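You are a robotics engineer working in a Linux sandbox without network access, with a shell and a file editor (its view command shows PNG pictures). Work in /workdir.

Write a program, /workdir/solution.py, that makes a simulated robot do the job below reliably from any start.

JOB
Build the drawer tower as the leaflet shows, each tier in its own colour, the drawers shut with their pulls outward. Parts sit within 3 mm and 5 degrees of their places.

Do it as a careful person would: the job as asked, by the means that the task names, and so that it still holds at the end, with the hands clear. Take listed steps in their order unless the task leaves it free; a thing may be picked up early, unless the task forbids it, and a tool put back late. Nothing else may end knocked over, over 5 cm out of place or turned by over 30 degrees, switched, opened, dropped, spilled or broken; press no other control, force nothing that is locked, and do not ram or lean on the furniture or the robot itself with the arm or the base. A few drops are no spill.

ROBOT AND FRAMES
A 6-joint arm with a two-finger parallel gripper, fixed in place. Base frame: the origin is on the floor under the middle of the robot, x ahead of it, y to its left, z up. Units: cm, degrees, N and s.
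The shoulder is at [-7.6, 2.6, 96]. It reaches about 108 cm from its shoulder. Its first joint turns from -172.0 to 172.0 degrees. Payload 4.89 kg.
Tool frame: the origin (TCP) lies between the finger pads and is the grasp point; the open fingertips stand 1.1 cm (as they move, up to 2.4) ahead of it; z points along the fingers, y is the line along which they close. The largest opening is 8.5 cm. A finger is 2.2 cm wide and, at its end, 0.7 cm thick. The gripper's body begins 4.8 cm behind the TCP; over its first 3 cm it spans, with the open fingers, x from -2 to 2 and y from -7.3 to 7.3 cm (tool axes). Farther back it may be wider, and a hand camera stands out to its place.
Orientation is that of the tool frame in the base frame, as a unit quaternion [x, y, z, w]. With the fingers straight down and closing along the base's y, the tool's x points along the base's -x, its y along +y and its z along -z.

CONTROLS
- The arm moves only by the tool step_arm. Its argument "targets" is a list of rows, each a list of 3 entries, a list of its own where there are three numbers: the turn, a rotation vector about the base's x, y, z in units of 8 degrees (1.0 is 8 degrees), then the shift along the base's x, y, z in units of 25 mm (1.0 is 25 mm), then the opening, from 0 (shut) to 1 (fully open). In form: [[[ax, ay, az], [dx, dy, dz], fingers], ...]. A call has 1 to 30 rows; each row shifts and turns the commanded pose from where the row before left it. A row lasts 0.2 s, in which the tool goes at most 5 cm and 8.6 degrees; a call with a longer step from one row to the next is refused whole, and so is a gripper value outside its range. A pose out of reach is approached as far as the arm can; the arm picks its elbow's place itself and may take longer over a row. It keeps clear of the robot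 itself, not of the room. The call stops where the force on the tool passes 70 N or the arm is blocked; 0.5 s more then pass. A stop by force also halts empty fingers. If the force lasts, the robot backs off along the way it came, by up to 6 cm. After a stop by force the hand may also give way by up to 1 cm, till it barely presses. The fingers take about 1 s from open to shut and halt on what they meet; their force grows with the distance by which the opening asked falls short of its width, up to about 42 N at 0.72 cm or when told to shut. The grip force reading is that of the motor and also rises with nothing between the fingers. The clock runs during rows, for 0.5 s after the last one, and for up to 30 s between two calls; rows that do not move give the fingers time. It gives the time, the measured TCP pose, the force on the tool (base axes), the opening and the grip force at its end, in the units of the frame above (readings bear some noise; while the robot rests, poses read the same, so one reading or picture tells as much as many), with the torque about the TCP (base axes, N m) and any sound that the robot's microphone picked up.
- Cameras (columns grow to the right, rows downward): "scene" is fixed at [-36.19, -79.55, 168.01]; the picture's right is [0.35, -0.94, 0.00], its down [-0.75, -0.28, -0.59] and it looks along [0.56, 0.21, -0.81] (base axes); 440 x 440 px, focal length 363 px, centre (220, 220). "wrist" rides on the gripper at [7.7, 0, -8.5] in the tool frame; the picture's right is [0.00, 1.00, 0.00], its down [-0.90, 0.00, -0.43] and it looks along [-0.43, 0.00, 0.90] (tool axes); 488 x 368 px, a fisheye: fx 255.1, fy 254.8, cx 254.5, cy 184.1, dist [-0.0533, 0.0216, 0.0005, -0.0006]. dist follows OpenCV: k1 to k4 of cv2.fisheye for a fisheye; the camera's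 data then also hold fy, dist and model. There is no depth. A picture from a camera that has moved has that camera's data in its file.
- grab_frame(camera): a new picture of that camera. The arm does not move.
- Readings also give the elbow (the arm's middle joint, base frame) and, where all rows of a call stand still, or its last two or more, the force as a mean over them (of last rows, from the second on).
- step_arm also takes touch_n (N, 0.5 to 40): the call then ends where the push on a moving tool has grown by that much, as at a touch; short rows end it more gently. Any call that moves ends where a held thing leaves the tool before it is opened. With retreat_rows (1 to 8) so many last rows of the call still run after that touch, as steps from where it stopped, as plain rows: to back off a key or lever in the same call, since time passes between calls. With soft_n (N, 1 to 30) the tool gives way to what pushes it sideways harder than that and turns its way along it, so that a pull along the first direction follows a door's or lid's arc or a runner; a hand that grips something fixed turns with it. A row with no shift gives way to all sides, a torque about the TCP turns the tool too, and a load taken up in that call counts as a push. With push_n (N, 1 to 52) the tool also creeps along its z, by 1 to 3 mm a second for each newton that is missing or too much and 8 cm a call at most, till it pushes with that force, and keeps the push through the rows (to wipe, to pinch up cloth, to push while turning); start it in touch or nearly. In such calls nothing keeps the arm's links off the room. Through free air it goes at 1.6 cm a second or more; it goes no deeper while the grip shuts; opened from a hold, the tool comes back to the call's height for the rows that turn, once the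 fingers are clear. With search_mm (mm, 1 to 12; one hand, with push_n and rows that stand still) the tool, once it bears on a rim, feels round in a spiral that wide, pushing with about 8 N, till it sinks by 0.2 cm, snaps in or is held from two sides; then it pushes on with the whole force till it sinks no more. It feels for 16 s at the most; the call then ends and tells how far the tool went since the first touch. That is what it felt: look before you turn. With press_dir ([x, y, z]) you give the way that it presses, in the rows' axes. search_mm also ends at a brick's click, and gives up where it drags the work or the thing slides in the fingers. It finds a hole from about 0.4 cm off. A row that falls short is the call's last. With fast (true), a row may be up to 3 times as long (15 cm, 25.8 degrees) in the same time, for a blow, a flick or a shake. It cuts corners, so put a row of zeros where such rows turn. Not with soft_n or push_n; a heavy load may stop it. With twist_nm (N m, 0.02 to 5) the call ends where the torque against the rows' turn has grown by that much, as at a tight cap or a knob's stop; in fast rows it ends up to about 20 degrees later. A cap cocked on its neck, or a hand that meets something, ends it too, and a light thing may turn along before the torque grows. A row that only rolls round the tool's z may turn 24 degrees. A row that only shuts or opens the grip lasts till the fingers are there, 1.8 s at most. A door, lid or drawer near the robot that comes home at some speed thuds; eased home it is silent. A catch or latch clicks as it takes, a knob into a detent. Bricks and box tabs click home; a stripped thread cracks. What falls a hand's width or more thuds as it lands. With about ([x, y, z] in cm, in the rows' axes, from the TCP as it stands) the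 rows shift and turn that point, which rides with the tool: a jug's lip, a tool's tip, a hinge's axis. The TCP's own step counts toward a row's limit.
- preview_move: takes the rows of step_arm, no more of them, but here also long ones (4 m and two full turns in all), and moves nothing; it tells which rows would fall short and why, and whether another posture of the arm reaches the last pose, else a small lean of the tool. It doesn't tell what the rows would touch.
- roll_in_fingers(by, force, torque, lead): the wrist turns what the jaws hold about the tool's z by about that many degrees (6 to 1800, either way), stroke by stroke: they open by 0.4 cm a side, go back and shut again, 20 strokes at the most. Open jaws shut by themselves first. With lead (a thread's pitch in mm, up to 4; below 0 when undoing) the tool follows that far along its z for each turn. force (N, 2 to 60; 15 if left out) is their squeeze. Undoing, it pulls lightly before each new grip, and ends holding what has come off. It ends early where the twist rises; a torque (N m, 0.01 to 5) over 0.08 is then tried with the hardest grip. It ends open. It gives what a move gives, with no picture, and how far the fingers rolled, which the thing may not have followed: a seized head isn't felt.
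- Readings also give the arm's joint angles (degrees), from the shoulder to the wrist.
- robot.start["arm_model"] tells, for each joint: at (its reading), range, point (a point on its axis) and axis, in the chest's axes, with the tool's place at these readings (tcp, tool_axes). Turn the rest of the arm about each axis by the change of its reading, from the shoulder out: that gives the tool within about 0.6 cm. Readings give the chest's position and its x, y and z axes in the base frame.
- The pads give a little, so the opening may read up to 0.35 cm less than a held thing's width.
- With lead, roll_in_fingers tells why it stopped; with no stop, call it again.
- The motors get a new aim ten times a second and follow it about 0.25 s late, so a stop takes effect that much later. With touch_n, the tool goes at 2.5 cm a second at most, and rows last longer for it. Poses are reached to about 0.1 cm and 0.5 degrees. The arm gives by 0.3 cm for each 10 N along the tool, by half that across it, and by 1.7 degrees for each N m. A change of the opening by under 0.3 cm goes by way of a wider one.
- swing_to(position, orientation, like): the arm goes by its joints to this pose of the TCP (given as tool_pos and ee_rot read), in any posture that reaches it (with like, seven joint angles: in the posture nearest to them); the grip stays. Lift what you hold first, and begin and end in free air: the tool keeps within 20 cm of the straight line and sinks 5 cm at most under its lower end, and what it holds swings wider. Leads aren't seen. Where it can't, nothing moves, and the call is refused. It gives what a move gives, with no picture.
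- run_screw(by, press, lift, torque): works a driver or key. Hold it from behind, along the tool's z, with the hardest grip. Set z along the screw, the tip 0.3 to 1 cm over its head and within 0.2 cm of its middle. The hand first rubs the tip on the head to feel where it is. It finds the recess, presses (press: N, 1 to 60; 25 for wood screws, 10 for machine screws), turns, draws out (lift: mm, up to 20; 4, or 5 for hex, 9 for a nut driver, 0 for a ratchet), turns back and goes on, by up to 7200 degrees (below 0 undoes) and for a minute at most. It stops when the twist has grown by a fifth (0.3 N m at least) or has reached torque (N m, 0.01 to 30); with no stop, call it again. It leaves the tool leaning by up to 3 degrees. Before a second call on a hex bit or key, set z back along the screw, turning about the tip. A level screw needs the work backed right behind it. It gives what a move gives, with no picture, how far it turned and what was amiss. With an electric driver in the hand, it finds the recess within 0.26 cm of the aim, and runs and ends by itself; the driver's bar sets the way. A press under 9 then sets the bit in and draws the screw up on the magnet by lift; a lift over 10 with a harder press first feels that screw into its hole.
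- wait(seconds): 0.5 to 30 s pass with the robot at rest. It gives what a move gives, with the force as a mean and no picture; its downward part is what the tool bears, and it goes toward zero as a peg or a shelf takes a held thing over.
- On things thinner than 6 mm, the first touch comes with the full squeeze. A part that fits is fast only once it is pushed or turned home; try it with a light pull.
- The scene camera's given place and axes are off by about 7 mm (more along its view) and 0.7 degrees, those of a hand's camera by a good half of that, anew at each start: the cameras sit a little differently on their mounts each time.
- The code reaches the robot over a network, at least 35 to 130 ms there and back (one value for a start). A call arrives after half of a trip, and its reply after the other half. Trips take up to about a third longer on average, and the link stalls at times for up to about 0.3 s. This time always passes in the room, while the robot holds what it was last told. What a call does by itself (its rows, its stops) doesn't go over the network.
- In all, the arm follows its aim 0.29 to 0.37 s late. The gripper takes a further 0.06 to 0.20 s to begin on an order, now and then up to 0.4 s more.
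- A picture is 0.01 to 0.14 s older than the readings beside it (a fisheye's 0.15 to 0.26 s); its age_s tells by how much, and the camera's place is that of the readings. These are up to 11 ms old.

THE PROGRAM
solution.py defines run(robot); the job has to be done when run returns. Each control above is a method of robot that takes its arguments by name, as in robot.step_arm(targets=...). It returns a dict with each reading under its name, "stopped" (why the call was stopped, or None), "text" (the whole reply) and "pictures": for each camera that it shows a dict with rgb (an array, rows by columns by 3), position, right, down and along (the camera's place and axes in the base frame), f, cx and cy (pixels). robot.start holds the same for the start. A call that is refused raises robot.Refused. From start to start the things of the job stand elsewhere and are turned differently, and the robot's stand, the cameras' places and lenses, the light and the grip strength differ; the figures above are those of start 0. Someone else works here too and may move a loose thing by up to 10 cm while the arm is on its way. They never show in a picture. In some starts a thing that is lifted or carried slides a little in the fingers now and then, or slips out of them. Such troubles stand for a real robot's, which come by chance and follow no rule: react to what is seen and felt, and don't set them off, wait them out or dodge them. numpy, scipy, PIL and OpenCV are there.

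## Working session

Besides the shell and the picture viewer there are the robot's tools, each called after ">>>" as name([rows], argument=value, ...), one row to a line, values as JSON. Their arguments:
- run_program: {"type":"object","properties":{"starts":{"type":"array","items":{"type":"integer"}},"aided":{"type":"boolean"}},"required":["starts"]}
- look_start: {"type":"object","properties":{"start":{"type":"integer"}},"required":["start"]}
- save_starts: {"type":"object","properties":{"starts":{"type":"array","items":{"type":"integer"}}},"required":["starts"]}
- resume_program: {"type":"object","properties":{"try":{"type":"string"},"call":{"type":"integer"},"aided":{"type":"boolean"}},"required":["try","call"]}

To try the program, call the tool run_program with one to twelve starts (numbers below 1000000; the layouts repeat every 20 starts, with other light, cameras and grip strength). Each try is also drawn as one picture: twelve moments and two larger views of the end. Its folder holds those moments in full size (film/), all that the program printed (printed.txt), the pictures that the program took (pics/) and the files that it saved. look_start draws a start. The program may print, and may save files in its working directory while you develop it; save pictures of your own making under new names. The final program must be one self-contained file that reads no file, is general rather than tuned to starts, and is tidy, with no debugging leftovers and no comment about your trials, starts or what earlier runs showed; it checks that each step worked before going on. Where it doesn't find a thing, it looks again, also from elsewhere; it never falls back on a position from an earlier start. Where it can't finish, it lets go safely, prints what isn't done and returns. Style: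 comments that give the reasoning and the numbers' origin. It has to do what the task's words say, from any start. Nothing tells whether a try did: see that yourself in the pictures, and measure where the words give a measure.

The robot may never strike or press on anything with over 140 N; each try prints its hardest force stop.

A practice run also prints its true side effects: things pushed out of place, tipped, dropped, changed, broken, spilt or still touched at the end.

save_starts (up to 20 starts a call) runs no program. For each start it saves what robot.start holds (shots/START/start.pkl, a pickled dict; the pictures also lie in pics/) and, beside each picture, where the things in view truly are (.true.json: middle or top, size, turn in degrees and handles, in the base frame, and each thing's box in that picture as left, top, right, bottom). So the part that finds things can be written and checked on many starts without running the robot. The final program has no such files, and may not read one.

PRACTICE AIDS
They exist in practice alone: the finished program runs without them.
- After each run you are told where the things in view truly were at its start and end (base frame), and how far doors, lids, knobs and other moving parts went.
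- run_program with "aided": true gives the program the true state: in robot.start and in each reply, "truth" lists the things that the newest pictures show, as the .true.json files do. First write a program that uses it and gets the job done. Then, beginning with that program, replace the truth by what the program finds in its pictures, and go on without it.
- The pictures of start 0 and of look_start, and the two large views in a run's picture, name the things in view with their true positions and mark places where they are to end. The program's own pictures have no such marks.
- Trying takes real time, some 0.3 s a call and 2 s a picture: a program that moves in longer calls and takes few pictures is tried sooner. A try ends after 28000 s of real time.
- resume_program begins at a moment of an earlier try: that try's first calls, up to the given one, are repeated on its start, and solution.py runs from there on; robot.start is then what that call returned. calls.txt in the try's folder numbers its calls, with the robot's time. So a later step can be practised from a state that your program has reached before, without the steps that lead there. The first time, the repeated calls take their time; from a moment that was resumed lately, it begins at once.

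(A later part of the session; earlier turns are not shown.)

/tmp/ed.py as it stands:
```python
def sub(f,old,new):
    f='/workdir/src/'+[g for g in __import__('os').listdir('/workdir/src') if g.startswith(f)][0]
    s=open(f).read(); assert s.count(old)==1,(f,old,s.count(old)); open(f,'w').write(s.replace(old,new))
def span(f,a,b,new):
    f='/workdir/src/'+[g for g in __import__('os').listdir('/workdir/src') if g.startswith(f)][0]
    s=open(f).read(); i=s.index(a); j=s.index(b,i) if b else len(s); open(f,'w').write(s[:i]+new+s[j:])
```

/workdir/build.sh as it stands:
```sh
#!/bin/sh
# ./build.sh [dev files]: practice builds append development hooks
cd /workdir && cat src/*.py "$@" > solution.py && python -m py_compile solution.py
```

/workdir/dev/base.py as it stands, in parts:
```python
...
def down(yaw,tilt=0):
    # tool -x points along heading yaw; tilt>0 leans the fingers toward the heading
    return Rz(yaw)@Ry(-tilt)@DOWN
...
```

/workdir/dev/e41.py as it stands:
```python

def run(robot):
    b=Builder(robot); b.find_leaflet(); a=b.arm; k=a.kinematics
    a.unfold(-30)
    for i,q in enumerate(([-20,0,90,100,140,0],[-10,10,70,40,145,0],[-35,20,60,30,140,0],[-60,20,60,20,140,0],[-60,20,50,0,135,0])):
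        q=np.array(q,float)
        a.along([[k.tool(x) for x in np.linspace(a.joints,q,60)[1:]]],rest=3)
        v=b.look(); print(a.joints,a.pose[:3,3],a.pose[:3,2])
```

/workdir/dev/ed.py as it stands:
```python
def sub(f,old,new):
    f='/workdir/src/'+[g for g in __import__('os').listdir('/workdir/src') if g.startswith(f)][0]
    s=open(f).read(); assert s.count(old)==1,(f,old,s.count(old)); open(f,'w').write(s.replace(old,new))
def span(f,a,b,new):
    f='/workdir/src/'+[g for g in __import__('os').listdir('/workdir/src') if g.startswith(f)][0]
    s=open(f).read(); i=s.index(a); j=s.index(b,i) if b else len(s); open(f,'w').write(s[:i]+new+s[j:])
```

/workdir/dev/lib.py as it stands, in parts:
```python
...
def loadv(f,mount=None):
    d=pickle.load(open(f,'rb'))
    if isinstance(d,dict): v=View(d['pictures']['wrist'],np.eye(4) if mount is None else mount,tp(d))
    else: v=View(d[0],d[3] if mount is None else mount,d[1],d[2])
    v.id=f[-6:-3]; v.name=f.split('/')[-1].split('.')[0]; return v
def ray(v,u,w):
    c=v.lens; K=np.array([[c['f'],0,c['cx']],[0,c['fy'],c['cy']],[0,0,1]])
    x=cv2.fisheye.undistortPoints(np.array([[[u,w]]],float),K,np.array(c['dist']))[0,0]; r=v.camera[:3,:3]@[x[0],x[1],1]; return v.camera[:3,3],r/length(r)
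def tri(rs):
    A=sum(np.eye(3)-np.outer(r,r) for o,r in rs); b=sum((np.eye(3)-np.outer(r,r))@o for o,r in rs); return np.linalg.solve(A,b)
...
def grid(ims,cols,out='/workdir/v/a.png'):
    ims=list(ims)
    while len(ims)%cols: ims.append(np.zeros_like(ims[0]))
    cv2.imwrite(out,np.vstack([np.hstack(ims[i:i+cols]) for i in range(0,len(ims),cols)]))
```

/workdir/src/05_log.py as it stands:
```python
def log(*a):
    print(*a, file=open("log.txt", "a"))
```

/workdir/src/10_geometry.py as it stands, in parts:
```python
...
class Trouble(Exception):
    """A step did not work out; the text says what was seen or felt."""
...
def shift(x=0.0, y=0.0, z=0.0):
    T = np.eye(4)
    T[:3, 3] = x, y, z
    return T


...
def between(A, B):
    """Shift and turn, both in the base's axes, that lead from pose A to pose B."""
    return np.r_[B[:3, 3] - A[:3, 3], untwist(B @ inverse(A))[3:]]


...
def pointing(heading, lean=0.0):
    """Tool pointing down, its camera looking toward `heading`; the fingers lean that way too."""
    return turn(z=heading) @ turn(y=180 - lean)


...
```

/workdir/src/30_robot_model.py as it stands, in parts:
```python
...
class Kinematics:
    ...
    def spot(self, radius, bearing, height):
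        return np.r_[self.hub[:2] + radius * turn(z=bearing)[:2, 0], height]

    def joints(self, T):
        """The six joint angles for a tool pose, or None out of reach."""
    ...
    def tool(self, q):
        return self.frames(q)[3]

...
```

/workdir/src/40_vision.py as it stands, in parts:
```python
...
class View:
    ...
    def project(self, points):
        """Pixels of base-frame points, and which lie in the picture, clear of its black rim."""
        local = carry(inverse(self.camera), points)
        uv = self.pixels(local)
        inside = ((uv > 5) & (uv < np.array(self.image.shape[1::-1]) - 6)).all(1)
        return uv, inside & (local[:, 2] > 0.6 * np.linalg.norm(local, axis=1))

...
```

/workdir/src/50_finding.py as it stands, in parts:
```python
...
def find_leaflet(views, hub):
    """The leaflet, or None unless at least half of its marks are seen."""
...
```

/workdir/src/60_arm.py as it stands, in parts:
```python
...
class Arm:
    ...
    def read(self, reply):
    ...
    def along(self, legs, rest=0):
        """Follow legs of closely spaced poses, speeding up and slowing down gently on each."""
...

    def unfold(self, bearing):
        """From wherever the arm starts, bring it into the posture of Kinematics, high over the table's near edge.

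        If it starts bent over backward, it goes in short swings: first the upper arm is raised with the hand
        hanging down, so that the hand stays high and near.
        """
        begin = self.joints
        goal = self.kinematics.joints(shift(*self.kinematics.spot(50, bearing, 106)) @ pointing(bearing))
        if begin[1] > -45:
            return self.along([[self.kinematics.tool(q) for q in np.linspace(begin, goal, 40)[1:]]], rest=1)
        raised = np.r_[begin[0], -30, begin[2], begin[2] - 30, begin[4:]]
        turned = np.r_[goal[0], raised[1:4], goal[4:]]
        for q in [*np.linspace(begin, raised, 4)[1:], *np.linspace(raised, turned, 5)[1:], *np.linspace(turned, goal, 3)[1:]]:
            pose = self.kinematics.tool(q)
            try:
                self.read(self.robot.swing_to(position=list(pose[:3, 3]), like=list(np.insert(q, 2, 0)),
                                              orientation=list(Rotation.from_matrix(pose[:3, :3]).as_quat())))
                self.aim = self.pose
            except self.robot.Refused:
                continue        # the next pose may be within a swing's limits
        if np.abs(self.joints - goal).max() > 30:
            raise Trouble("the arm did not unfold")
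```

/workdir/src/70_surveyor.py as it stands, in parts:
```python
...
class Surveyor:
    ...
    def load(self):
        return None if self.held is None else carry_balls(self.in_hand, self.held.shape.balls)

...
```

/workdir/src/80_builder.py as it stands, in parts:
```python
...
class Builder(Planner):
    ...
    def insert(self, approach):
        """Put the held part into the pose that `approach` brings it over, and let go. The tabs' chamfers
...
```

>>> run_program(starts=[1017,1013])

```text
start 1017: the program ran to its end; ended at 18 s after 12 calls; force stops 0; side effects: none; picture: runs/037_start1017/film.png
truly, at the start (base frame, cm): tower base middle [47.1, -67.0, 77.8], turned 111.0 degrees; side panel middle [29.5, -94.5, 78.6], turned 135.0 degrees; side panel middle [26.9, -92.0, 78.6], turned 135.0 degrees; wide drawer middle [58.8, -51.0, 77.6], turned -35.0 degrees; divider middle [14.4, -79.4, 77.3], turned 135.0 degrees; divider middle [12.2, -77.3, 77.3], turned 135.0 degrees; deck middle [57.0, -31.1, 78.2], turned -45.0 degrees; side panel middle [24.4, -89.4, 78.6], turned 135.0 degrees; side panel middle [21.8, -86.9, 78.6], turned 135.0 degrees; small drawer middle [33.9, -81.9, 77.6], turned 61.0 degrees; small drawer middle [26.4, -57.5, 77.1], turned 28.0 degrees; deck middle [69.1, -43.4, 78.2], turned -45.0 degrees; side panel middle [19.3, -84.4, 78.6], turned 135.0 degrees; side panel middle [16.8, -81.8, 78.6], turned 135.0 degrees; small drawer middle [24.9, -72.1, 77.6], turned 135.0 degrees; small drawer middle [18.8, -66.0, 77.6], turned 135.0 degrees
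truly, at the end (base frame, cm): tower base middle [47.1, -67.0, 77.8], turned 111.0 degrees; side panel middle [29.5, -94.5, 78.6], turned 135.0 degrees; side panel middle [26.9, -92.0, 78.6], turned 135.0 degrees; wide drawer middle [58.8, -51.0, 77.6], turned -35.0 degrees; divider middle [14.4, -79.4, 77.3], turned 135.0 degrees; divider middle [12.2, -77.3, 77.3], turned 135.0 degrees; deck middle [57.0, -31.1, 78.2], turned -45.0 degrees; side panel middle [24.4, -89.4, 78.6], turned 135.0 degrees; side panel middle [21.8, -86.9, 78.6], turned 135.0 degrees; small drawer middle [33.9, -81.9, 77.6], turned 61.0 degrees; small drawer middle [26.4, -57.5, 77.1], turned 28.0 degrees; deck middle [69.1, -43.4, 78.2], turned -45.0 degrees; side panel middle [19.3, -84.4, 78.6], turned 135.0 degrees; side panel middle [16.8, -81.8, 78.6], turned 135.0 degrees; small drawer middle [24.9, -72.1, 77.6], turned 135.0 degrees; small drawer middle [18.8, -66.0, 77.6], turned 135.0 degrees
[-20.1  -0.2  90.1 100.  139.9   0. ] [ 52.72 -22.51 124.95] [-0.16 -0.76 -0.63]
[-10.1  10.   69.9  40.2 144.9  -0.1] [ 48.99 -14.15 127.64] [-0.5  -0.74 -0.44]
[-34.9  20.   60.   29.9 140.    0.2] [ 42.11 -31.48 125.06] [-0.84 -0.34 -0.41]
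[-59.9  20.1  59.6  19.9 139.9  -0.4] [ 23.98 -41.27 126.44] [-0.94  0.1  -0.33]
[-60.   19.7  50.4   0.3 135.1   0. ] [ 22.05 -35.29 134.06] [-0.94  0.22 -0.24]

start 1013: the program ran to its end; ended at 20 s after 12 calls; force stops 0; side effects: none; picture: runs/037_start1013/film.png
truly, at the start (base frame, cm): tower base middle [42.5, -61.3, 77.8], turned 92.0 degrees; side panel middle [25.9, -89.4, 78.6], turned 135.0 degrees; side panel middle [23.3, -86.9, 78.6], turned 135.0 degrees; wide drawer middle [59.3, -48.3, 77.6], turned -45.0 degrees; divider middle [10.6, -74.4, 77.3], turned 135.0 degrees; divider middle [8.5, -72.3, 77.3], turned 135.0 degrees; deck middle [56.3, -26.9, 78.2], turned -45.0 degrees; side panel middle [20.7, -84.3, 78.6], turned 135.0 degrees; side panel middle [18.2, -81.8, 78.6], turned 135.0 degrees; small drawer middle [33.4, -79.0, 77.6], turned 135.0 degrees; small drawer middle [26.5, -48.7, 77.1], turned -72.0 degrees; deck middle [68.5, -38.9, 78.2], turned -45.0 degrees; side panel middle [15.6, -79.3, 78.6], turned 135.0 degrees; side panel middle [13.0, -76.8, 78.6], turned 135.0 degrees; small drawer middle [21.1, -67.0, 77.6], turned 135.0 degrees; small drawer middle [15.0, -60.9, 77.6], turned 135.0 degrees
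truly, at the end (base frame, cm): tower base middle [42.5, -61.3, 77.8], turned 92.0 degrees; side panel middle [25.9, -89.4, 78.6], turned 135.0 degrees; side panel middle [23.3, -86.9, 78.6], turned 135.0 degrees; wide drawer middle [59.3, -48.3, 77.6], turned -45.0 degrees; divider middle [10.6, -74.4, 77.3], turned 135.0 degrees; divider middle [8.5, -72.3, 77.3], turned 135.0 degrees; deck middle [56.3, -26.9, 78.2], turned -45.0 degrees; side panel middle [20.7, -84.3, 78.6], turned 135.0 degrees; side panel middle [18.2, -81.8, 78.6], turned 135.0 degrees; small drawer middle [33.4, -79.0, 77.6], turned 135.0 degrees; small drawer middle [26.5, -48.7, 77.1], turned -72.0 degrees; deck middle [68.5, -38.9, 78.2], turned -45.0 degrees; side panel middle [15.6, -79.3, 78.6], turned 135.0 degrees; side panel middle [13.0, -76.8, 78.6], turned 135.0 degrees; small drawer middle [21.1, -67.0, 77.6], turned 135.0 degrees; small drawer middle [15.0, -60.9, 77.6], turned 135.0 degrees
[-19.9   0.   90.   99.8 140.2   0.3] [ 52.83 -22.52 124.89] [-0.16 -0.76 -0.63]
[-10.    9.9  70.   40.3 145.1  -0.3] [ 48.97 -14.11 127.67] [-0.5  -0.74 -0.44]
[-34.9  20.2  59.9  30.  139.8  -0.1] [ 42.2  -31.5  124.96] [-0.84 -0.34 -0.42]
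[-59.8  20.3  59.4  19.7 139.8   0.1] [ 24.08 -41.24 126.38] [-0.94  0.1  -0.32]
[-60.1  19.8  50.3   0.3 135.   -0.1] [ 22.05 -35.39 133.99] [-0.94  0.22 -0.24]
```

```bash
cd /workdir; python - <<'E'
exec(open('/workdir/dev/lib.py').read())
ims=[]
for s in (1017,1013):
  for i in (2,3,4):
    v=loadv(f'runs/037_start{s}/v00{i}.pk'); im=(255*(v.lens['rgb'][...,::-1]/255.)**.6).astype(np.uint8).copy(); ims.append(im)
grid(ims,3)
E
```

```text
(no output)
```

View /workdir/v/a.png

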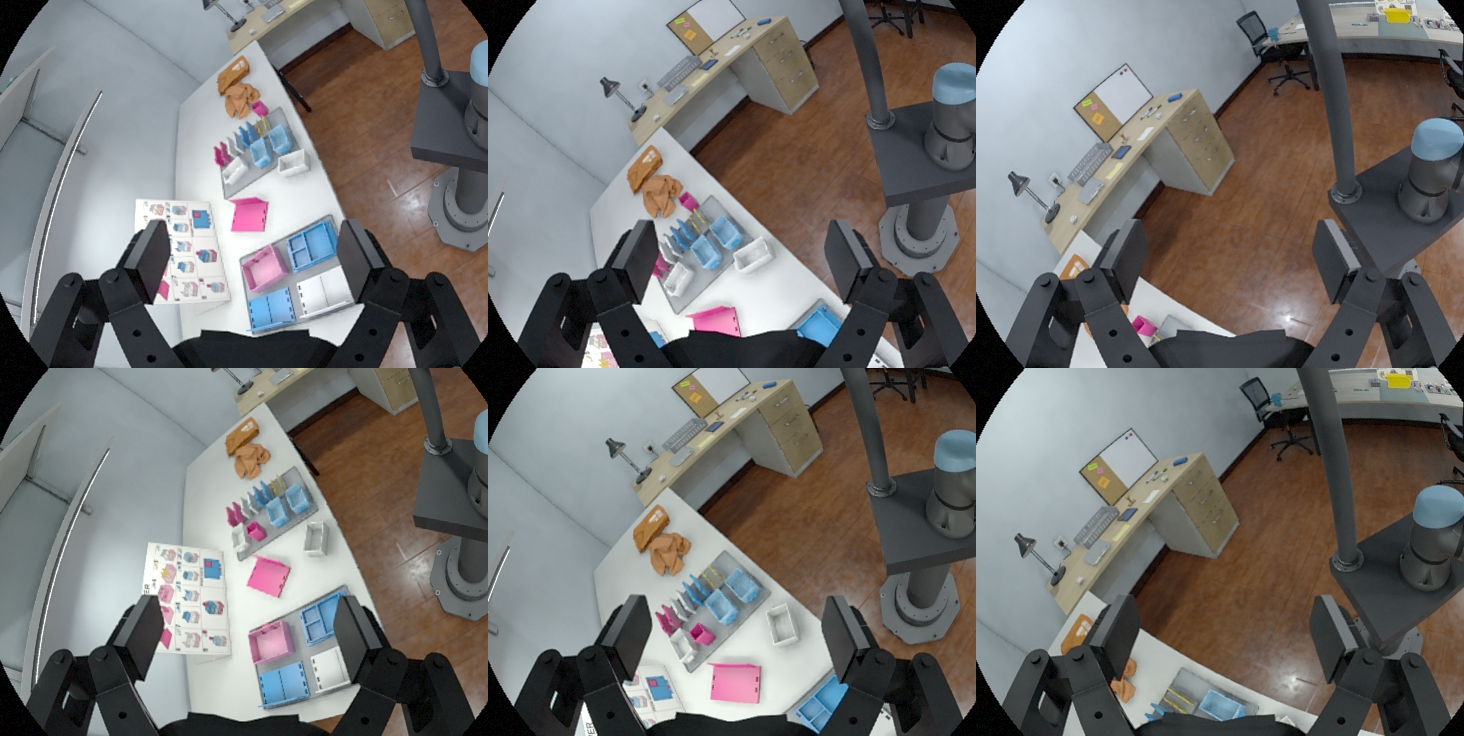

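```bash
cd /workdir; python - <<'E'
exec(open('/workdir/dev/lib.py').read())
V={i:loadv(f'runs/037_start1017/v00{i}.pk') for i in range(1,6)}
foot=tri([ray(V[2],434,78),ray(V[3],392,122),ray(V[4],370,193)]); print(foot)
ims=[]
for i in (3,4,5):
    v=V[i]; im=(255*(v.lens['rgb'][...,::-1]/255.)**.6).astype(np.uint8).copy()
    pts=np.array([[foot[0],foot[1],z] for z in range(80,171,10)]); uv,ok=v.project(pts)
    for u in uv: cv2.circle(im,tuple(np.round(u).astype(int)),2,(0,0,255),-1)
    ims.append(im)
grid(ims,3)
E
```

```text
[ -8.47 -17.86  79.61]
```

View /workdir/v/a.png

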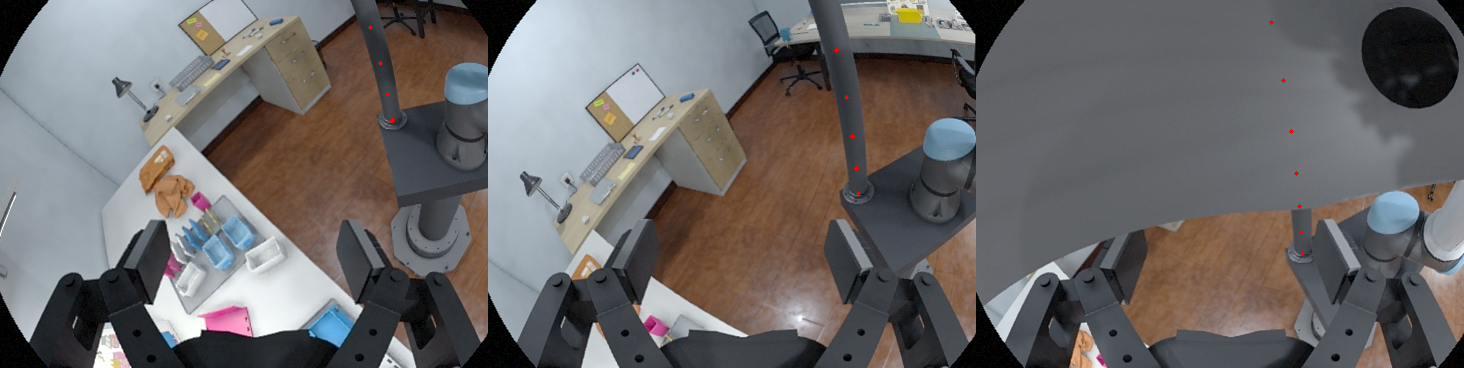

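```bash
cd /workdir; sed -i 's/enumerate((\[-20.*)):/enumerate(([-10,10,70,40,145,90],[-10,10,70,30,140,170],[-35,20,60,30,140,170],[-60,20,60,20,140,170])):/' dev/e41.py; ./build.sh dev/hook.py dev/e41.py
```

```text
(no output)
```

>>> run_program(starts=[1017])

```text
start 1017: the program ran to its end; ended at 17 s after 10 calls; force stops 0; side effects: none; picture: runs/038_start1017/film.png
truly, at the start (base frame, cm): tower base middle [47.1, -67.0, 77.8], turned 111.0 degrees; side panel middle [29.5, -94.5, 78.6], turned 135.0 degrees; side panel middle [26.9, -92.0, 78.6], turned 135.0 degrees; wide drawer middle [58.8, -51.0, 77.6], turned -35.0 degrees; divider middle [14.4, -79.4, 77.3], turned 135.0 degrees; divider middle [12.2, -77.3, 77.3], turned 135.0 degrees; deck middle [57.0, -31.1, 78.2], turned -45.0 degrees; side panel middle [24.4, -89.4, 78.6], turned 135.0 degrees; side panel middle [21.8, -86.9, 78.6], turned 135.0 degrees; small drawer middle [33.9, -81.9, 77.6], turned 61.0 degrees; small drawer middle [26.4, -57.5, 77.1], turned 28.0 degrees; deck middle [69.1, -43.4, 78.2], turned -45.0 degrees; side panel middle [19.3, -84.4, 78.6], turned 135.0 degrees; side panel middle [16.8, -81.8, 78.6], turned 135.0 degrees; small drawer middle [24.9, -72.1, 77.6], turned 135.0 degrees; small drawer middle [18.8, -66.0, 77.6], turned 135.0 degrees
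truly, at the end (base frame, cm): tower base middle [47.1, -67.0, 77.8], turned 111.0 degrees; side panel middle [29.5, -94.5, 78.6], turned 135.0 degrees; side panel middle [26.9, -92.0, 78.6], turned 135.0 degrees; wide drawer middle [58.8, -51.0, 77.6], turned -35.0 degrees; divider middle [14.4, -79.4, 77.3], turned 135.0 degrees; divider middle [12.2, -77.3, 77.3], turned 135.0 degrees; deck middle [57.0, -31.1, 78.2], turned -45.0 degrees; side panel middle [24.4, -89.4, 78.6], turned 135.0 degrees; side panel middle [21.8, -86.9, 78.6], turned 135.0 degrees; small drawer middle [33.9, -81.9, 77.6], turned 61.0 degrees; small drawer middle [26.4, -57.5, 77.1], turned 28.0 degrees; deck middle [69.1, -43.4, 78.2], turned -45.0 degrees; side panel middle [19.3, -84.4, 78.6], turned 135.0 degrees; side panel middle [16.8, -81.8, 78.6], turned 135.0 degrees; small drawer middle [24.9, -72.1, 77.6], turned 135.0 degrees; small drawer middle [18.8, -66.0, 77.6], turned 135.0 degrees
[-10.1  10.   70.   40.  145.2  89.7] [ 48.97 -14.2  127.63] [-0.51 -0.74 -0.44]
[ -9.9   9.9  70.2  30.  139.9 170. ] [ 44.9  -12.02 126.94] [-0.62 -0.67 -0.41]
[-34.9  19.9  60.2  30.  139.9 170. ] [ 42.04 -31.43 125.04] [-0.84 -0.34 -0.41]
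[-59.9  20.   59.9  20.  140.1 169.8] [ 23.94 -41.24 126.4 ] [-0.94  0.1  -0.32]
```

```bash
cd /workdir; python - <<'E'
exec(open('/workdir/dev/lib.py').read())
d=sorted(glob.glob('runs/*_start1017'))[-1]
V={i:loadv(f'{d}/v00{i}.pk') for i in range(1,5)}
foot=[-8.47,-17.86]
ims=[]
for i in (2,3,4):
    v=V[i]; im=(255*(v.lens['rgb'][...,::-1]/255.)**.6).astype(np.uint8).copy()
    pts=np.array([[foot[0],foot[1],z] for z in range(100,191,10)]); uv,ok=v.project(pts)
    for u,z in zip(uv,pts[:,2]): cv2.circle(im,tuple(np.round(u).astype(int)),2,(0,0,255),-1); cv2.putText(im,'%d'%z,(int(u[0])+12,int(u[1])),0,.35,(0,255,255))
    ims.append(im)
grid(ims,3)
E
```

```text
(no output)
```

View /workdir/v/a.png

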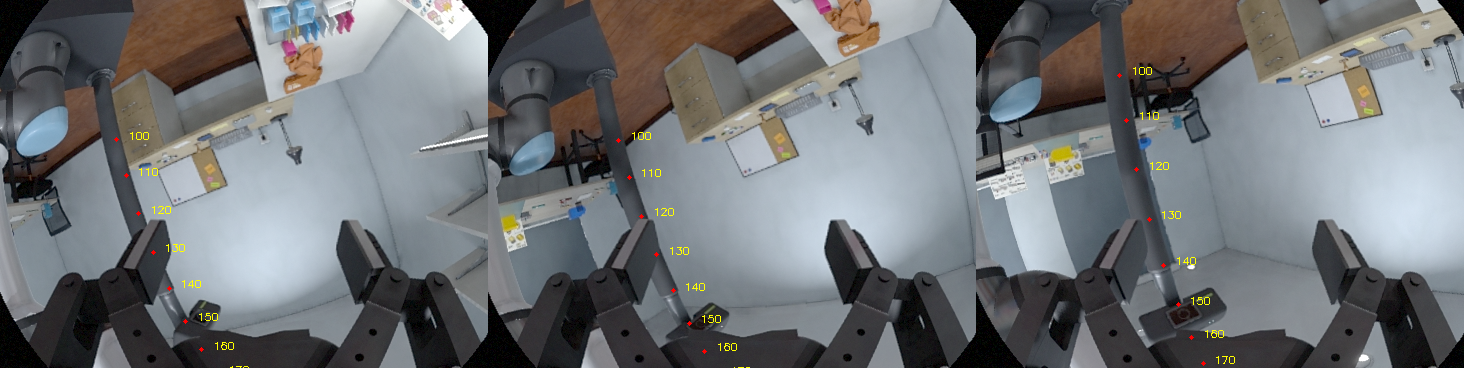

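```bash
cd /workdir; cat > /tmp/e.py <<'E'
exec(open('/workdir/dev/ed.py').read())
span('60','    def unfold',None,'''    def unfold(self, bearing):
        """From wherever the arm starts, bring it into the posture of Kinematics, high over the table's near edge."""
        goal = self.kinematics.joints(shift(*self.kinematics.spot(50, bearing, 106)) @ pointing(bearing))
        if self.joints[1] < -45:
            self.swing_over(goal[0])
        self.along([[self.kinematics.tool(q) for q in np.linspace(self.joints, goal, 40)[1:]]], rest=1)

    def swing_over(self, first_joint):
        """Bent over backward, the arm has to pass the robot's mast, 156 cm high at (-8.5, -18).

        With the first joint at 141 degrees the mast is farthest from the arm's plane, and with the arm
        stretched and the hand level, the hand clears its top by 14 cm. Short swings keep to that way.
        """
        corners = [self.joints, (141, -90, 81, -9, 90, 0), (141, -50, 20, 60, 90, 0), (141, 0, 20, 110, 90, 0),
                   (first_joint, 0, 50, 110, 90, 0)]
        for begin, end in zip(corners, corners[1:]):
            for q in np.linspace(begin, end, int(np.abs(np.subtract(end, begin))[:3].max() / 45) + 2)[1:]:
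                pose = self.kinematics.tool(q)
                self.read(self.robot.swing_to(position=list(pose[:3, 3]), like=list(np.insert(q, 2, 0)),
                                              orientation=list(Rotation.from_matrix(pose[:3, :3]).as_quat())))
                self.aim = self.pose
                log("swing", q, self.joints, self.stopped, self.reply["time"])
                if np.abs(self.joints - q).max() > 20:
                    raise Trouble("the arm did not swing over")
''')
E
python /tmp/e.py; cat > dev/e40.py <<'E'

def run(robot):
    b=Builder(robot); b.find_leaflet(); b.arm.unfold(b.ahead+20); print(b.arm.joints)
E
./build.sh dev/hook.py dev/e40.py
```

```text
(no output)
```

>>> run_program(starts=[1037,1034])

```text
start 1037: the program crashed; ended at 11 s after 7 calls; force stops 0; side effects: none; picture: runs/039_start1037/film.png
truly, at the start (base frame, cm): tower base middle [47.1, -67.0, 77.8], turned 111.0 degrees; side panel middle [29.5, -94.5, 78.6], turned 135.0 degrees; side panel middle [26.9, -92.0, 78.6], turned 135.0 degrees; wide drawer middle [58.8, -51.0, 77.6], turned -35.0 degrees; divider middle [14.3, -79.4, 77.3], turned 135.0 degrees; divider middle [12.2, -77.3, 77.3], turned 135.0 degrees; deck middle [57.0, -31.1, 78.2], turned -45.0 degrees; side panel middle [24.4, -89.5, 78.6], turned 135.0 degrees; side panel middle [21.8, -86.9, 78.6], turned 135.0 degrees; small drawer middle [33.9, -81.9, 77.6], turned 61.0 degrees; small drawer middle [26.4, -57.5, 77.1], turned 28.0 degrees; deck middle [69.0, -43.4, 78.2], turned -45.0 degrees; side panel middle [19.3, -84.4, 78.6], turned 135.0 degrees; side panel middle [16.7, -81.8, 78.6], turned 135.0 degrees; small drawer middle [24.9, -72.1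, 77.6], turned 135.0 degrees; small drawer middle [18.8, -66.0, 77.6], turned 135.0 degrees
truly, at the end (base frame, cm): tower base middle [47.1, -67.0, 77.8], turned 111.0 degrees; side panel middle [29.5, -94.5, 78.6], turned 135.0 degrees; wide drawer middle [58.8, -51.0, 77.6], turned -35.0 degrees; deck middle [57.0, -31.1, 78.2], turned -45.0 degrees; small drawer middle [33.9, -81.9, 77.6], turned 61.0 degrees; small drawer middle [26.4, -57.5, 77.1], turned 28.0 degrees; deck middle [69.0, -43.4, 78.2], turned -45.0 degrees; small drawer middle [24.9, -72.1, 77.6], turned 135.0 degrees; tower lid middle [47.7, -40.2, 76.7], turned -45.0 degrees; pen cup middle [5.4, -84.1, 78.1], turned 126.0 degrees
Traceback (most recent call last):
  File "solution.py", line 2195, in run
    b=Builder(robot); b.find_leaflet(); b.arm.unfold(b.ahead+20); print(b.arm.joints)
                                        ~~~~~~~~~~~~^^^^^^^^^^^^
  File "solution.py", line 1226, in unfold
    self.swing_over(goal[0])
    ~~~~~~~~~~~~~~~^^^^^^^^^
  File "solution.py", line 1240, in swing_over
    self.read(self.robot.swing_to(position=list(pose[:3, 3]), like=list(np.insert(q, 2, 0)),
              ~~~~~~~~~~~~~~~~~~~^^^^^^^^^^^^^^^^^^^^^^^^^^^^^^^^^^^^^^^^^^^^^^^^^^^^^^^^^^^
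Refused: it found no way there; nothing moved

start 1034: the program crashed; ended at 10 s after 7 calls; force stops 0; side effects: none; picture: runs/039_start1034/film.png
truly, at the start (base frame, cm): tower base middle [40.4, -53.2, 77.8], turned 108.0 degrees; side panel middle [24.8, -83.4, 78.6], turned 136.0 degrees; side panel middle [22.2, -80.9, 78.6], turned 136.0 degrees; wide drawer middle [59.9, -42.4, 77.6], turned -49.0 degrees; divider middle [9.4, -68.6, 77.3], turned 136.0 degrees; divider middle [7.3, -66.5, 77.3], turned 136.0 degrees; deck middle [58.6, -20.8, 78.2], turned -49.0 degrees; side panel middle [19.6, -78.4, 78.6], turned 136.0 degrees; side panel middle [17.1, -75.9, 78.6], turned 136.0 degrees; small drawer middle [32.3, -73.0, 77.6], turned 136.0 degrees; small drawer middle [29.0, -41.1, 77.1], turned -112.0 degrees; deck middle [69.9, -33.8, 78.2], turned -49.0 degrees; side panel middle [14.5, -73.4, 78.6], turned 136.0 degrees; side panel middle [11.9, -70.9, 78.6], turned 136.0 degrees; small drawer middle [19.9, -61.1, 77.6], turned 136.0 degrees; small drawer middle [13.7, -55.1, 77.6], turned 136.0 degrees
truly, at the end (base frame, cm): tower base middle [40.4, -53.2, 77.8], turned 108.0 degrees; side panel middle [24.8, -83.4, 78.6], turned 136.0 degrees; side panel middle [22.2, -80.9, 78.6], turned 136.0 degrees; wide drawer middle [59.9, -42.4, 77.6], turned -49.0 degrees; divider middle [9.4, -68.6, 77.3], turned 136.0 degrees; divider middle [7.3, -66.5, 77.3], turned 136.0 degrees; deck middle [58.6, -20.8, 78.2], turned -49.0 degrees; side panel middle [19.6, -78.4, 78.6], turned 136.0 degrees; side panel middle [17.1, -75.9, 78.6], turned 136.0 degrees; small drawer middle [32.3, -73.0, 77.6], turned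 136.0 degrees; small drawer middle [29.0, -41.1, 77.1], turned -112.0 degrees; deck middle [69.9, -33.8, 78.2], turned -49.0 degrees; side panel middle [14.5, -73.4, 78.6], turned 136.0 degrees; side panel middle [11.9, -70.9, 78.6], turned 136.0 degrees; small drawer middle [19.9, -61.1, 77.6], turned 136.0 degrees; small drawer middle [13.7, -55.1, 77.6], turned 136.0 degrees
Traceback (most recent call last):
  File "solution.py", line 2195, in run
    b=Builder(robot); b.find_leaflet(); b.arm.unfold(b.ahead+20); print(b.arm.joints)
                                        ~~~~~~~~~~~~^^^^^^^^^^^^
  File "solution.py", line 1226, in unfold
    self.swing_over(goal[0])
    ~~~~~~~~~~~~~~~^^^^^^^^^
  File "solution.py", line 1240, in swing_over
    self.read(self.robot.swing_to(position=list(pose[:3, 3]), like=list(np.insert(q, 2, 0)),
              ~~~~~~~~~~~~~~~~~~~^^^^^^^^^^^^^^^^^^^^^^^^^^^^^^^^^^^^^^^^^^^^^^^^^^^^^^^^^^^
Refused: it found no way there; nothing moved
```

```bash
cd /workdir; cat $(ls -d runs/*_start1037 | tail -1)/log.txt $(ls -d runs/*_start1034 | tail -1)/log.txt
```

```text
swing [111.   -90.25  80.95  -9.3   90.    40.5 ] [111.  -90.3  80.8  -9.3  90.   40.4] None 4.1
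swing [141. -90.  81.  -9.  90.   0.] [141. -90.  81.  -9.  90.   0.] None 5.9
swing [141.  -70.   50.5  25.5  90.    0. ] [141.  -69.8  50.3  25.2  90.    0.2] None 7.6
swing [141. -50.  20.  60.  90.   0.] [141.  -49.7  19.4  59.5  90.    0. ] None 9.4
swing [141. -25.  20.  85.  90.   0.] [141.  -24.4  18.8  84.   90.1   0. ] None 11.1
swing [112.2  -90.25  81.15  -9.1   90.    41.7 ] [112.2 -90.3  81.1  -9.1  89.9  41.7] None 3.4
swing [141. -90.  81.  -9.  90.   0.] [141.1 -90.   81.1  -9.   89.8  -0.1] None 5.1
swing [141.  -70.   50.5  25.5  90.    0. ] [140.9 -69.8  50.3  25.2  90.   -0.1] None 6.8
swing [141. -50.  20.  60.  90.   0.] [141.  -49.4  18.9  59.2  90.   -0.1] None 8.5
swing [141. -25.  20.  85.  90.   0.] [141.  -24.7  19.4  84.3  90.   -0.1] None 9.9
```

```bash
cd /workdir; cat > dev/e40.py <<'E'

def run(robot):
    b=Builder(robot); b.find_leaflet(); a=b.arm; k=a.kinematics
    try: a.unfold(b.ahead+20)
    except robot.Refused as r: print(r)
    def prev(corners):
        qs=[q for p,r in zip(corners,corners[1:]) for q in np.linspace(p,r,10)[1:]]
        rows=[];aim=a.pose
        for q in qs:
            T=k.tool(q); s=between(aim,T); aim=T; rows.append([list(s[3:]/8),list(s[:3]/2.5),1.0])
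        print(corners[1:],robot.preview_move(targets=rows)['text'][:420])
    for j in (141,130,150):
        prev([a.joints,(j,-25,20,85,90,0),(j,0,20,110,90,0),(j,25,20,135,90,0)])
    for q in ((141,-18,20,92,90,0),(141,-12,20,98,90,0),(141,-6,20,104,90,0),(141,0,20,110,90,0),(141,8,20,118,90,0),(141,25,20,135,90,0)):
        pose=k.tool(np.array(q,float))
        try:
            a.read(robot.swing_to(position=list(pose[:3, 3]), like=list(np.insert(np.array(q,float), 2, 0)), orientation=list(Rotation.from_matrix(pose[:3, :3]).as_quat())))
            print(q,'->',a.joints.round(),a.stopped,a.reply['time'])
        except robot.Refused as r:
            print(q,'REFUSED',str(r)[:300])
E
./build.sh dev/hook.py dev/e40.py
```

```text
(no output)
```

>>> run_program(starts=[1037])

```text
start 1037: the program ran to its end; ended at 13 s after 16 calls; force stops 0; side effects: none; picture: runs/040_start1037/film.png
truly, at the start (base frame, cm): tower base middle [47.1, -67.0, 77.8], turned 111.0 degrees; side panel middle [29.5, -94.5, 78.6], turned 135.0 degrees; side panel middle [26.9, -92.0, 78.6], turned 135.0 degrees; wide drawer middle [58.8, -51.0, 77.6], turned -35.0 degrees; divider middle [14.3, -79.4, 77.3], turned 135.0 degrees; divider middle [12.2, -77.3, 77.3], turned 135.0 degrees; deck middle [57.0, -31.1, 78.2], turned -45.0 degrees; side panel middle [24.4, -89.5, 78.6], turned 135.0 degrees; side panel middle [21.8, -86.9, 78.6], turned 135.0 degrees; small drawer middle [33.9, -81.9, 77.6], turned 61.0 degrees; small drawer middle [26.4, -57.5, 77.1], turned 28.0 degrees; deck middle [69.0, -43.4, 78.2], turned -45.0 degrees; side panel middle [19.3, -84.4, 78.6], turned 135.0 degrees; side panel middle [16.7, -81.8, 78.6], turned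 135.0 degrees; small drawer middle [24.9, -72.1, 77.6], turned 135.0 degrees; small drawer middle [18.8, -66.0, 77.6], turned 135.0 degrees
truly, at the end (base frame, cm): tower base middle [47.1, -67.0, 77.8], turned 111.0 degrees; side panel middle [29.5, -94.5, 78.6], turned 135.0 degrees; side panel middle [26.9, -92.0, 78.6], turned 135.0 degrees; wide drawer middle [58.8, -51.0, 77.6], turned -35.0 degrees; divider middle [14.3, -79.4, 77.3], turned 135.0 degrees; divider middle [12.2, -77.3, 77.3], turned 135.0 degrees; deck middle [57.0, -31.1, 78.2], turned -45.0 degrees; side panel middle [24.4, -89.5, 78.6], turned 135.0 degrees; side panel middle [21.8, -86.9, 78.6], turned 135.0 degrees; small drawer middle [33.9, -81.9, 77.6], turned 61.0 degrees; small drawer middle [26.4, -57.5, 77.1], turned 28.0 degrees; deck middle [69.0, -43.4, 78.2], turned -45.0 degrees; side panel middle [19.3, -84.4, 78.6], turned 135.0 degrees; side panel middle [16.7, -81.8, 78.6], turned 135.0 degrees; small drawer middle [24.9, -72.1, 77.6], turned 135.0 degrees; small drawer middle [18.8, -66.0, 77.6], turned 135.0 degrees
it found no way there; nothing moved
[(141, -25, 20, 85, 90, 0), (141, 0, 20, 110, 90, 0), (141, 25, 20, 135, 90, 0)] would fall short: row 15, 16, 17, 18, 19, 20, 21, 23, 24, 25, 27 (row 15: the arm would meet the robot's body; short by 1.7 cm and 0.0 degrees; another posture of the arm reaches the last pose)
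[(130, -25, 20, 85, 90, 0), (130, 0, 20, 110, 90, 0), (130, 25, 20, 135, 90, 0)] would fall short: row 13, 14, 15, 16, 17, 18, 19, 22, 23, 25, 26, 27 (row 13: the arm would meet the robot's body; short by 0.4 cm and 0.0 degrees; another posture of the arm reaches the last pose)
[(150, -25, 20, 85, 90, 0), (150, 0, 20, 110, 90, 0), (150, 25, 20, 135, 90, 0)] would fall short: row 17, 18, 19, 20, 21, 22, 23, 25, 27 (row 17: the arm would meet the robot's body; short by 3.7 cm and 0.0 degrees; another posture of the arm reaches the last pose)
(141, -18, 20, 92, 90, 0) -> [141. -18.  20.  92.  90.  -0.] None 11.4
(141, -12, 20, 98, 90, 0) -> [140. -12.  20.  98.  89.  -0.] None 12.5
(141, -6, 20, 104, 90, 0) REFUSED it found no way there; nothing moved
(141, 0, 20, 110, 90, 0) REFUSED it found no way there; nothing moved
(141, 8, 20, 118, 90, 0) REFUSED it found no way there; nothing moved
(141, 25, 20, 135, 90, 0) REFUSED it found no way there; nothing moved
```

```bash
cd /workdir; cat > /tmp/e.py <<'E'
exec(open('/workdir/dev/ed.py').read())
sub('60','self.swing_over(goal[0])','self.swing_over()')
span('60','    def swing_over','        for begin, end in zip(corners','''    def swing_over(self):
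        """Bent over backward, the arm lies beside the robot's mast, which stands at (-8.5, -18).

        With the first joint at 10 degrees the mast is 15 cm off the arm's free side. There the upper arm
        rises with the hand hanging down. Short swings keep to that way.
        """
        corners = [self.joints, (10, *self.joints[1:5], 0), (10, -30, 80, 50, 90, 0), (10, 0, 95, 95, 90, 0)]
''')
E
python /tmp/e.py; cat > dev/e40.py <<'E'

def run(robot):
    b=Builder(robot); b.find_leaflet(); a=b.arm; k=a.kinematics
    _r=a.read
    def rd(r):
        _r(r); pickle.dump(robot.grab_frame(camera='wrist'),open('w%d.pk'%r['time'],'wb'))
    a.read=rd
    try: a.unfold(b.ahead+20)
    except robot.Refused as r: print(r)
    print(a.joints)
E
./build.sh dev/hook.py dev/e40.py
```

```text
(no output)
```

>>> run_program(starts=[1037,1046])

```text
start 1037: the program ran to its end; ended at 18 s after 13 calls; force stops 0; side effects: none; picture: runs/041_start1037/film.png
truly, at the start (base frame, cm): tower base middle [47.1, -67.0, 77.8], turned 111.0 degrees; side panel middle [29.5, -94.5, 78.6], turned 135.0 degrees; side panel middle [26.9, -92.0, 78.6], turned 135.0 degrees; wide drawer middle [58.8, -51.0, 77.6], turned -35.0 degrees; divider middle [14.3, -79.4, 77.3], turned 135.0 degrees; divider middle [12.2, -77.3, 77.3], turned 135.0 degrees; deck middle [57.0, -31.1, 78.2], turned -45.0 degrees; side panel middle [24.4, -89.5, 78.6], turned 135.0 degrees; side panel middle [21.8, -86.9, 78.6], turned 135.0 degrees; small drawer middle [33.9, -81.9, 77.6], turned 61.0 degrees; small drawer middle [26.4, -57.5, 77.1], turned 28.0 degrees; deck middle [69.0, -43.4, 78.2], turned -45.0 degrees; side panel middle [19.3, -84.4, 78.6], turned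 135.0 degrees; side panel middle [16.7, -81.8, 78.6], turned 135.0 degrees; small drawer middle [24.9, -72.1, 77.6], turned 135.0 degrees; small drawer middle [18.8, -66.0, 77.6], turned 135.0 degrees
truly, at the end (base frame, cm): tower base middle [47.1, -67.0, 77.8], turned 111.0 degrees; side panel middle [29.5, -94.5, 78.6], turned 135.0 degrees; side panel middle [26.9, -92.0, 78.6], turned 135.0 degrees; wide drawer middle [58.8, -51.0, 77.6], turned -35.0 degrees; divider middle [14.3, -79.4, 77.3], turned 135.0 degrees; divider middle [12.2, -77.3, 77.3], turned 135.0 degrees; deck middle [57.0, -31.1, 78.2], turned -45.0 degrees; side panel middle [24.4, -89.5, 78.6], turned 135.0 degrees; side panel middle [21.8, -86.9, 78.6], turned 135.0 degrees; small drawer middle [33.9, -81.9, 77.6], turned 61.0 degrees; small drawer middle [26.4, -57.5, 77.1], turned 28.0 degrees; deck middle [69.0, -43.4, 78.2], turned -45.0 degrees; side panel middle [19.3, -84.4, 78.6], turned 135.0 degrees; side panel middle [16.7, -81.8, 78.6], turned 135.0 degrees; small drawer middle [24.9, -72.1, 77.6], turned 135.0 degrees; small drawer middle [18.8, -66.0, 77.6], turned 135.0 degrees
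[-48.4  -0.6 103.  102.9  90.  -15.5]

start 1046: the program ran to its end; ended at 16 s after 13 calls; force stops 0; side effects: none; picture: runs/041_start1046/film.png
truly, at the start (base frame, cm): tower base middle [36.5, -56.7, 77.8], turned -63.0 degrees; side panel middle [22.4, -87.5, 78.6], turned 135.0 degrees; side panel middle [19.9, -84.9, 78.6], turned 135.0 degrees; wide drawer middle [52.8, -45.7, 77.6], turned -47.0 degrees; divider middle [7.3, -72.3, 77.3], turned 135.0 degrees; divider middle [5.1, -70.2, 77.3], turned 135.0 degrees; deck middle [50.7, -24.2, 78.2], turned -47.0 degrees; side panel middle [17.3, -82.4, 78.6], turned 135.0 degrees; side panel middle [14.8, -79.8, 78.6], turned 135.0 degrees; small drawer middle [30.0, -77.2, 77.6], turned 135.0 degrees; small drawer middle [23.9, -71.1, 77.6], turned 135.0 degrees; deck middle [62.4, -36.8, 78.2], turned -47.0 degrees; side panel middle [12.2, -77.3, 78.6], turned 135.0 degrees; side panel middle [9.7, -74.7, 78.6], turned 135.0 degrees; small drawer middle [12.2, -61.5, 77.6], turned -111.0 degrees; small drawer middle [24.1, -46.1, 77.1], turned -158.0 degrees
truly, at the end (base frame, cm): tower base middle [36.5, -56.7, 77.8], turned -63.0 degrees; side panel middle [22.4, -87.5, 78.6], turned 135.0 degrees; side panel middle [19.9, -84.9, 78.6], turned 135.0 degrees; wide drawer middle [52.8, -45.7, 77.6], turned -47.0 degrees; divider middle [7.3, -72.3, 77.3], turned 135.0 degrees; divider middle [5.1, -70.2, 77.3], turned 135.0 degrees; deck middle [50.7, -24.2, 78.2], turned -47.0 degrees; side panel middle [17.3, -82.4, 78.6], turned 135.0 degrees; side panel middle [14.8, -79.8, 78.6], turned 135.0 degrees; small drawer middle [30.0, -77.2, 77.6], turned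 135.0 degrees; small drawer middle [23.9, -71.1, 77.6], turned 135.0 degrees; deck middle [62.4, -36.8, 78.2], turned -47.0 degrees; side panel middle [12.2, -77.3, 78.6], turned 135.0 degrees; side panel middle [9.7, -74.7, 78.6], turned 135.0 degrees; small drawer middle [12.2, -61.5, 77.6], turned -111.0 degrees; small drawer middle [24.1, -46.1, 77.1], turned -158.0 degrees
[-50.9  -0.4 102.7 102.7  90.2 -15.5]
```

```bash
cd /workdir; cat $(ls -d runs/*_start1037 | tail -1)/log.txt $(ls -d runs/*_start1046 | tail -1)/log.txt; python - <<'E'
exec(open('/workdir/dev/lib.py').read())
ims=[]
for s in (1037,1046):
  d=sorted(glob.glob(f'runs/*_start{s}'))[-1]
  for f in sorted(glob.glob(d+'/w*.pk'),key=lambda f:int(f.split('/w')[-1][:-3]))[:4]:
    ims.append(cv2.resize((255*(pickle.load(open(f,'rb'))['pictures']['wrist']['rgb'][...,::-1]/255.)**.6).astype(np.uint8),None,fx=.7,fy=.7))
grid(ims,4)
E
```

```text
swing [ 45.5 -90.5  80.9  -9.6  90.   40.5] [ 45.4 -90.5  80.9  -9.6  90.1  40.5] None 4.5
swing [ 10.  -90.5  80.9  -9.6  90.    0. ] [ 10.1 -90.6  81.1  -9.5  90.    0.1] None 6.6
swing [ 10.   -60.25  80.45  20.2   90.     0.  ] [ 10.3 -60.2  80.4  20.2  89.9   0.3] None 9.3
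swing [ 10. -30.  80.  50.  90.   0.] [  9.9 -30.   80.   49.8  89.9  -0.1] None 11.3
swing [10.  0. 95. 95. 90.  0.] [10.   0.  95.  94.8 89.9  0. ] None 13.3
swing [ 45.4 -90.5  80.9  -9.6  90.   40.4] [ 45.3 -90.5  80.9  -9.6  90.1  40.6] None 3.1
swing [ 10.  -90.5  80.9  -9.6  90.    0. ] [  9.9 -90.6  81.   -9.6  90.1  -0.2] None 4.9
swing [ 10.   -60.25  80.45  20.2   90.     0.  ] [ 10.  -60.2  80.6  20.1  89.9   0. ] None 6.4
swing [ 10. -30.  80.  50.  90.   0.] [  9.9 -30.1  80.   50.   89.9  -0.2] None 8.8
swing [10.  0. 95. 95. 90.  0.] [10.   0.  95.  94.8 89.9 -0.1] None 10.7
```

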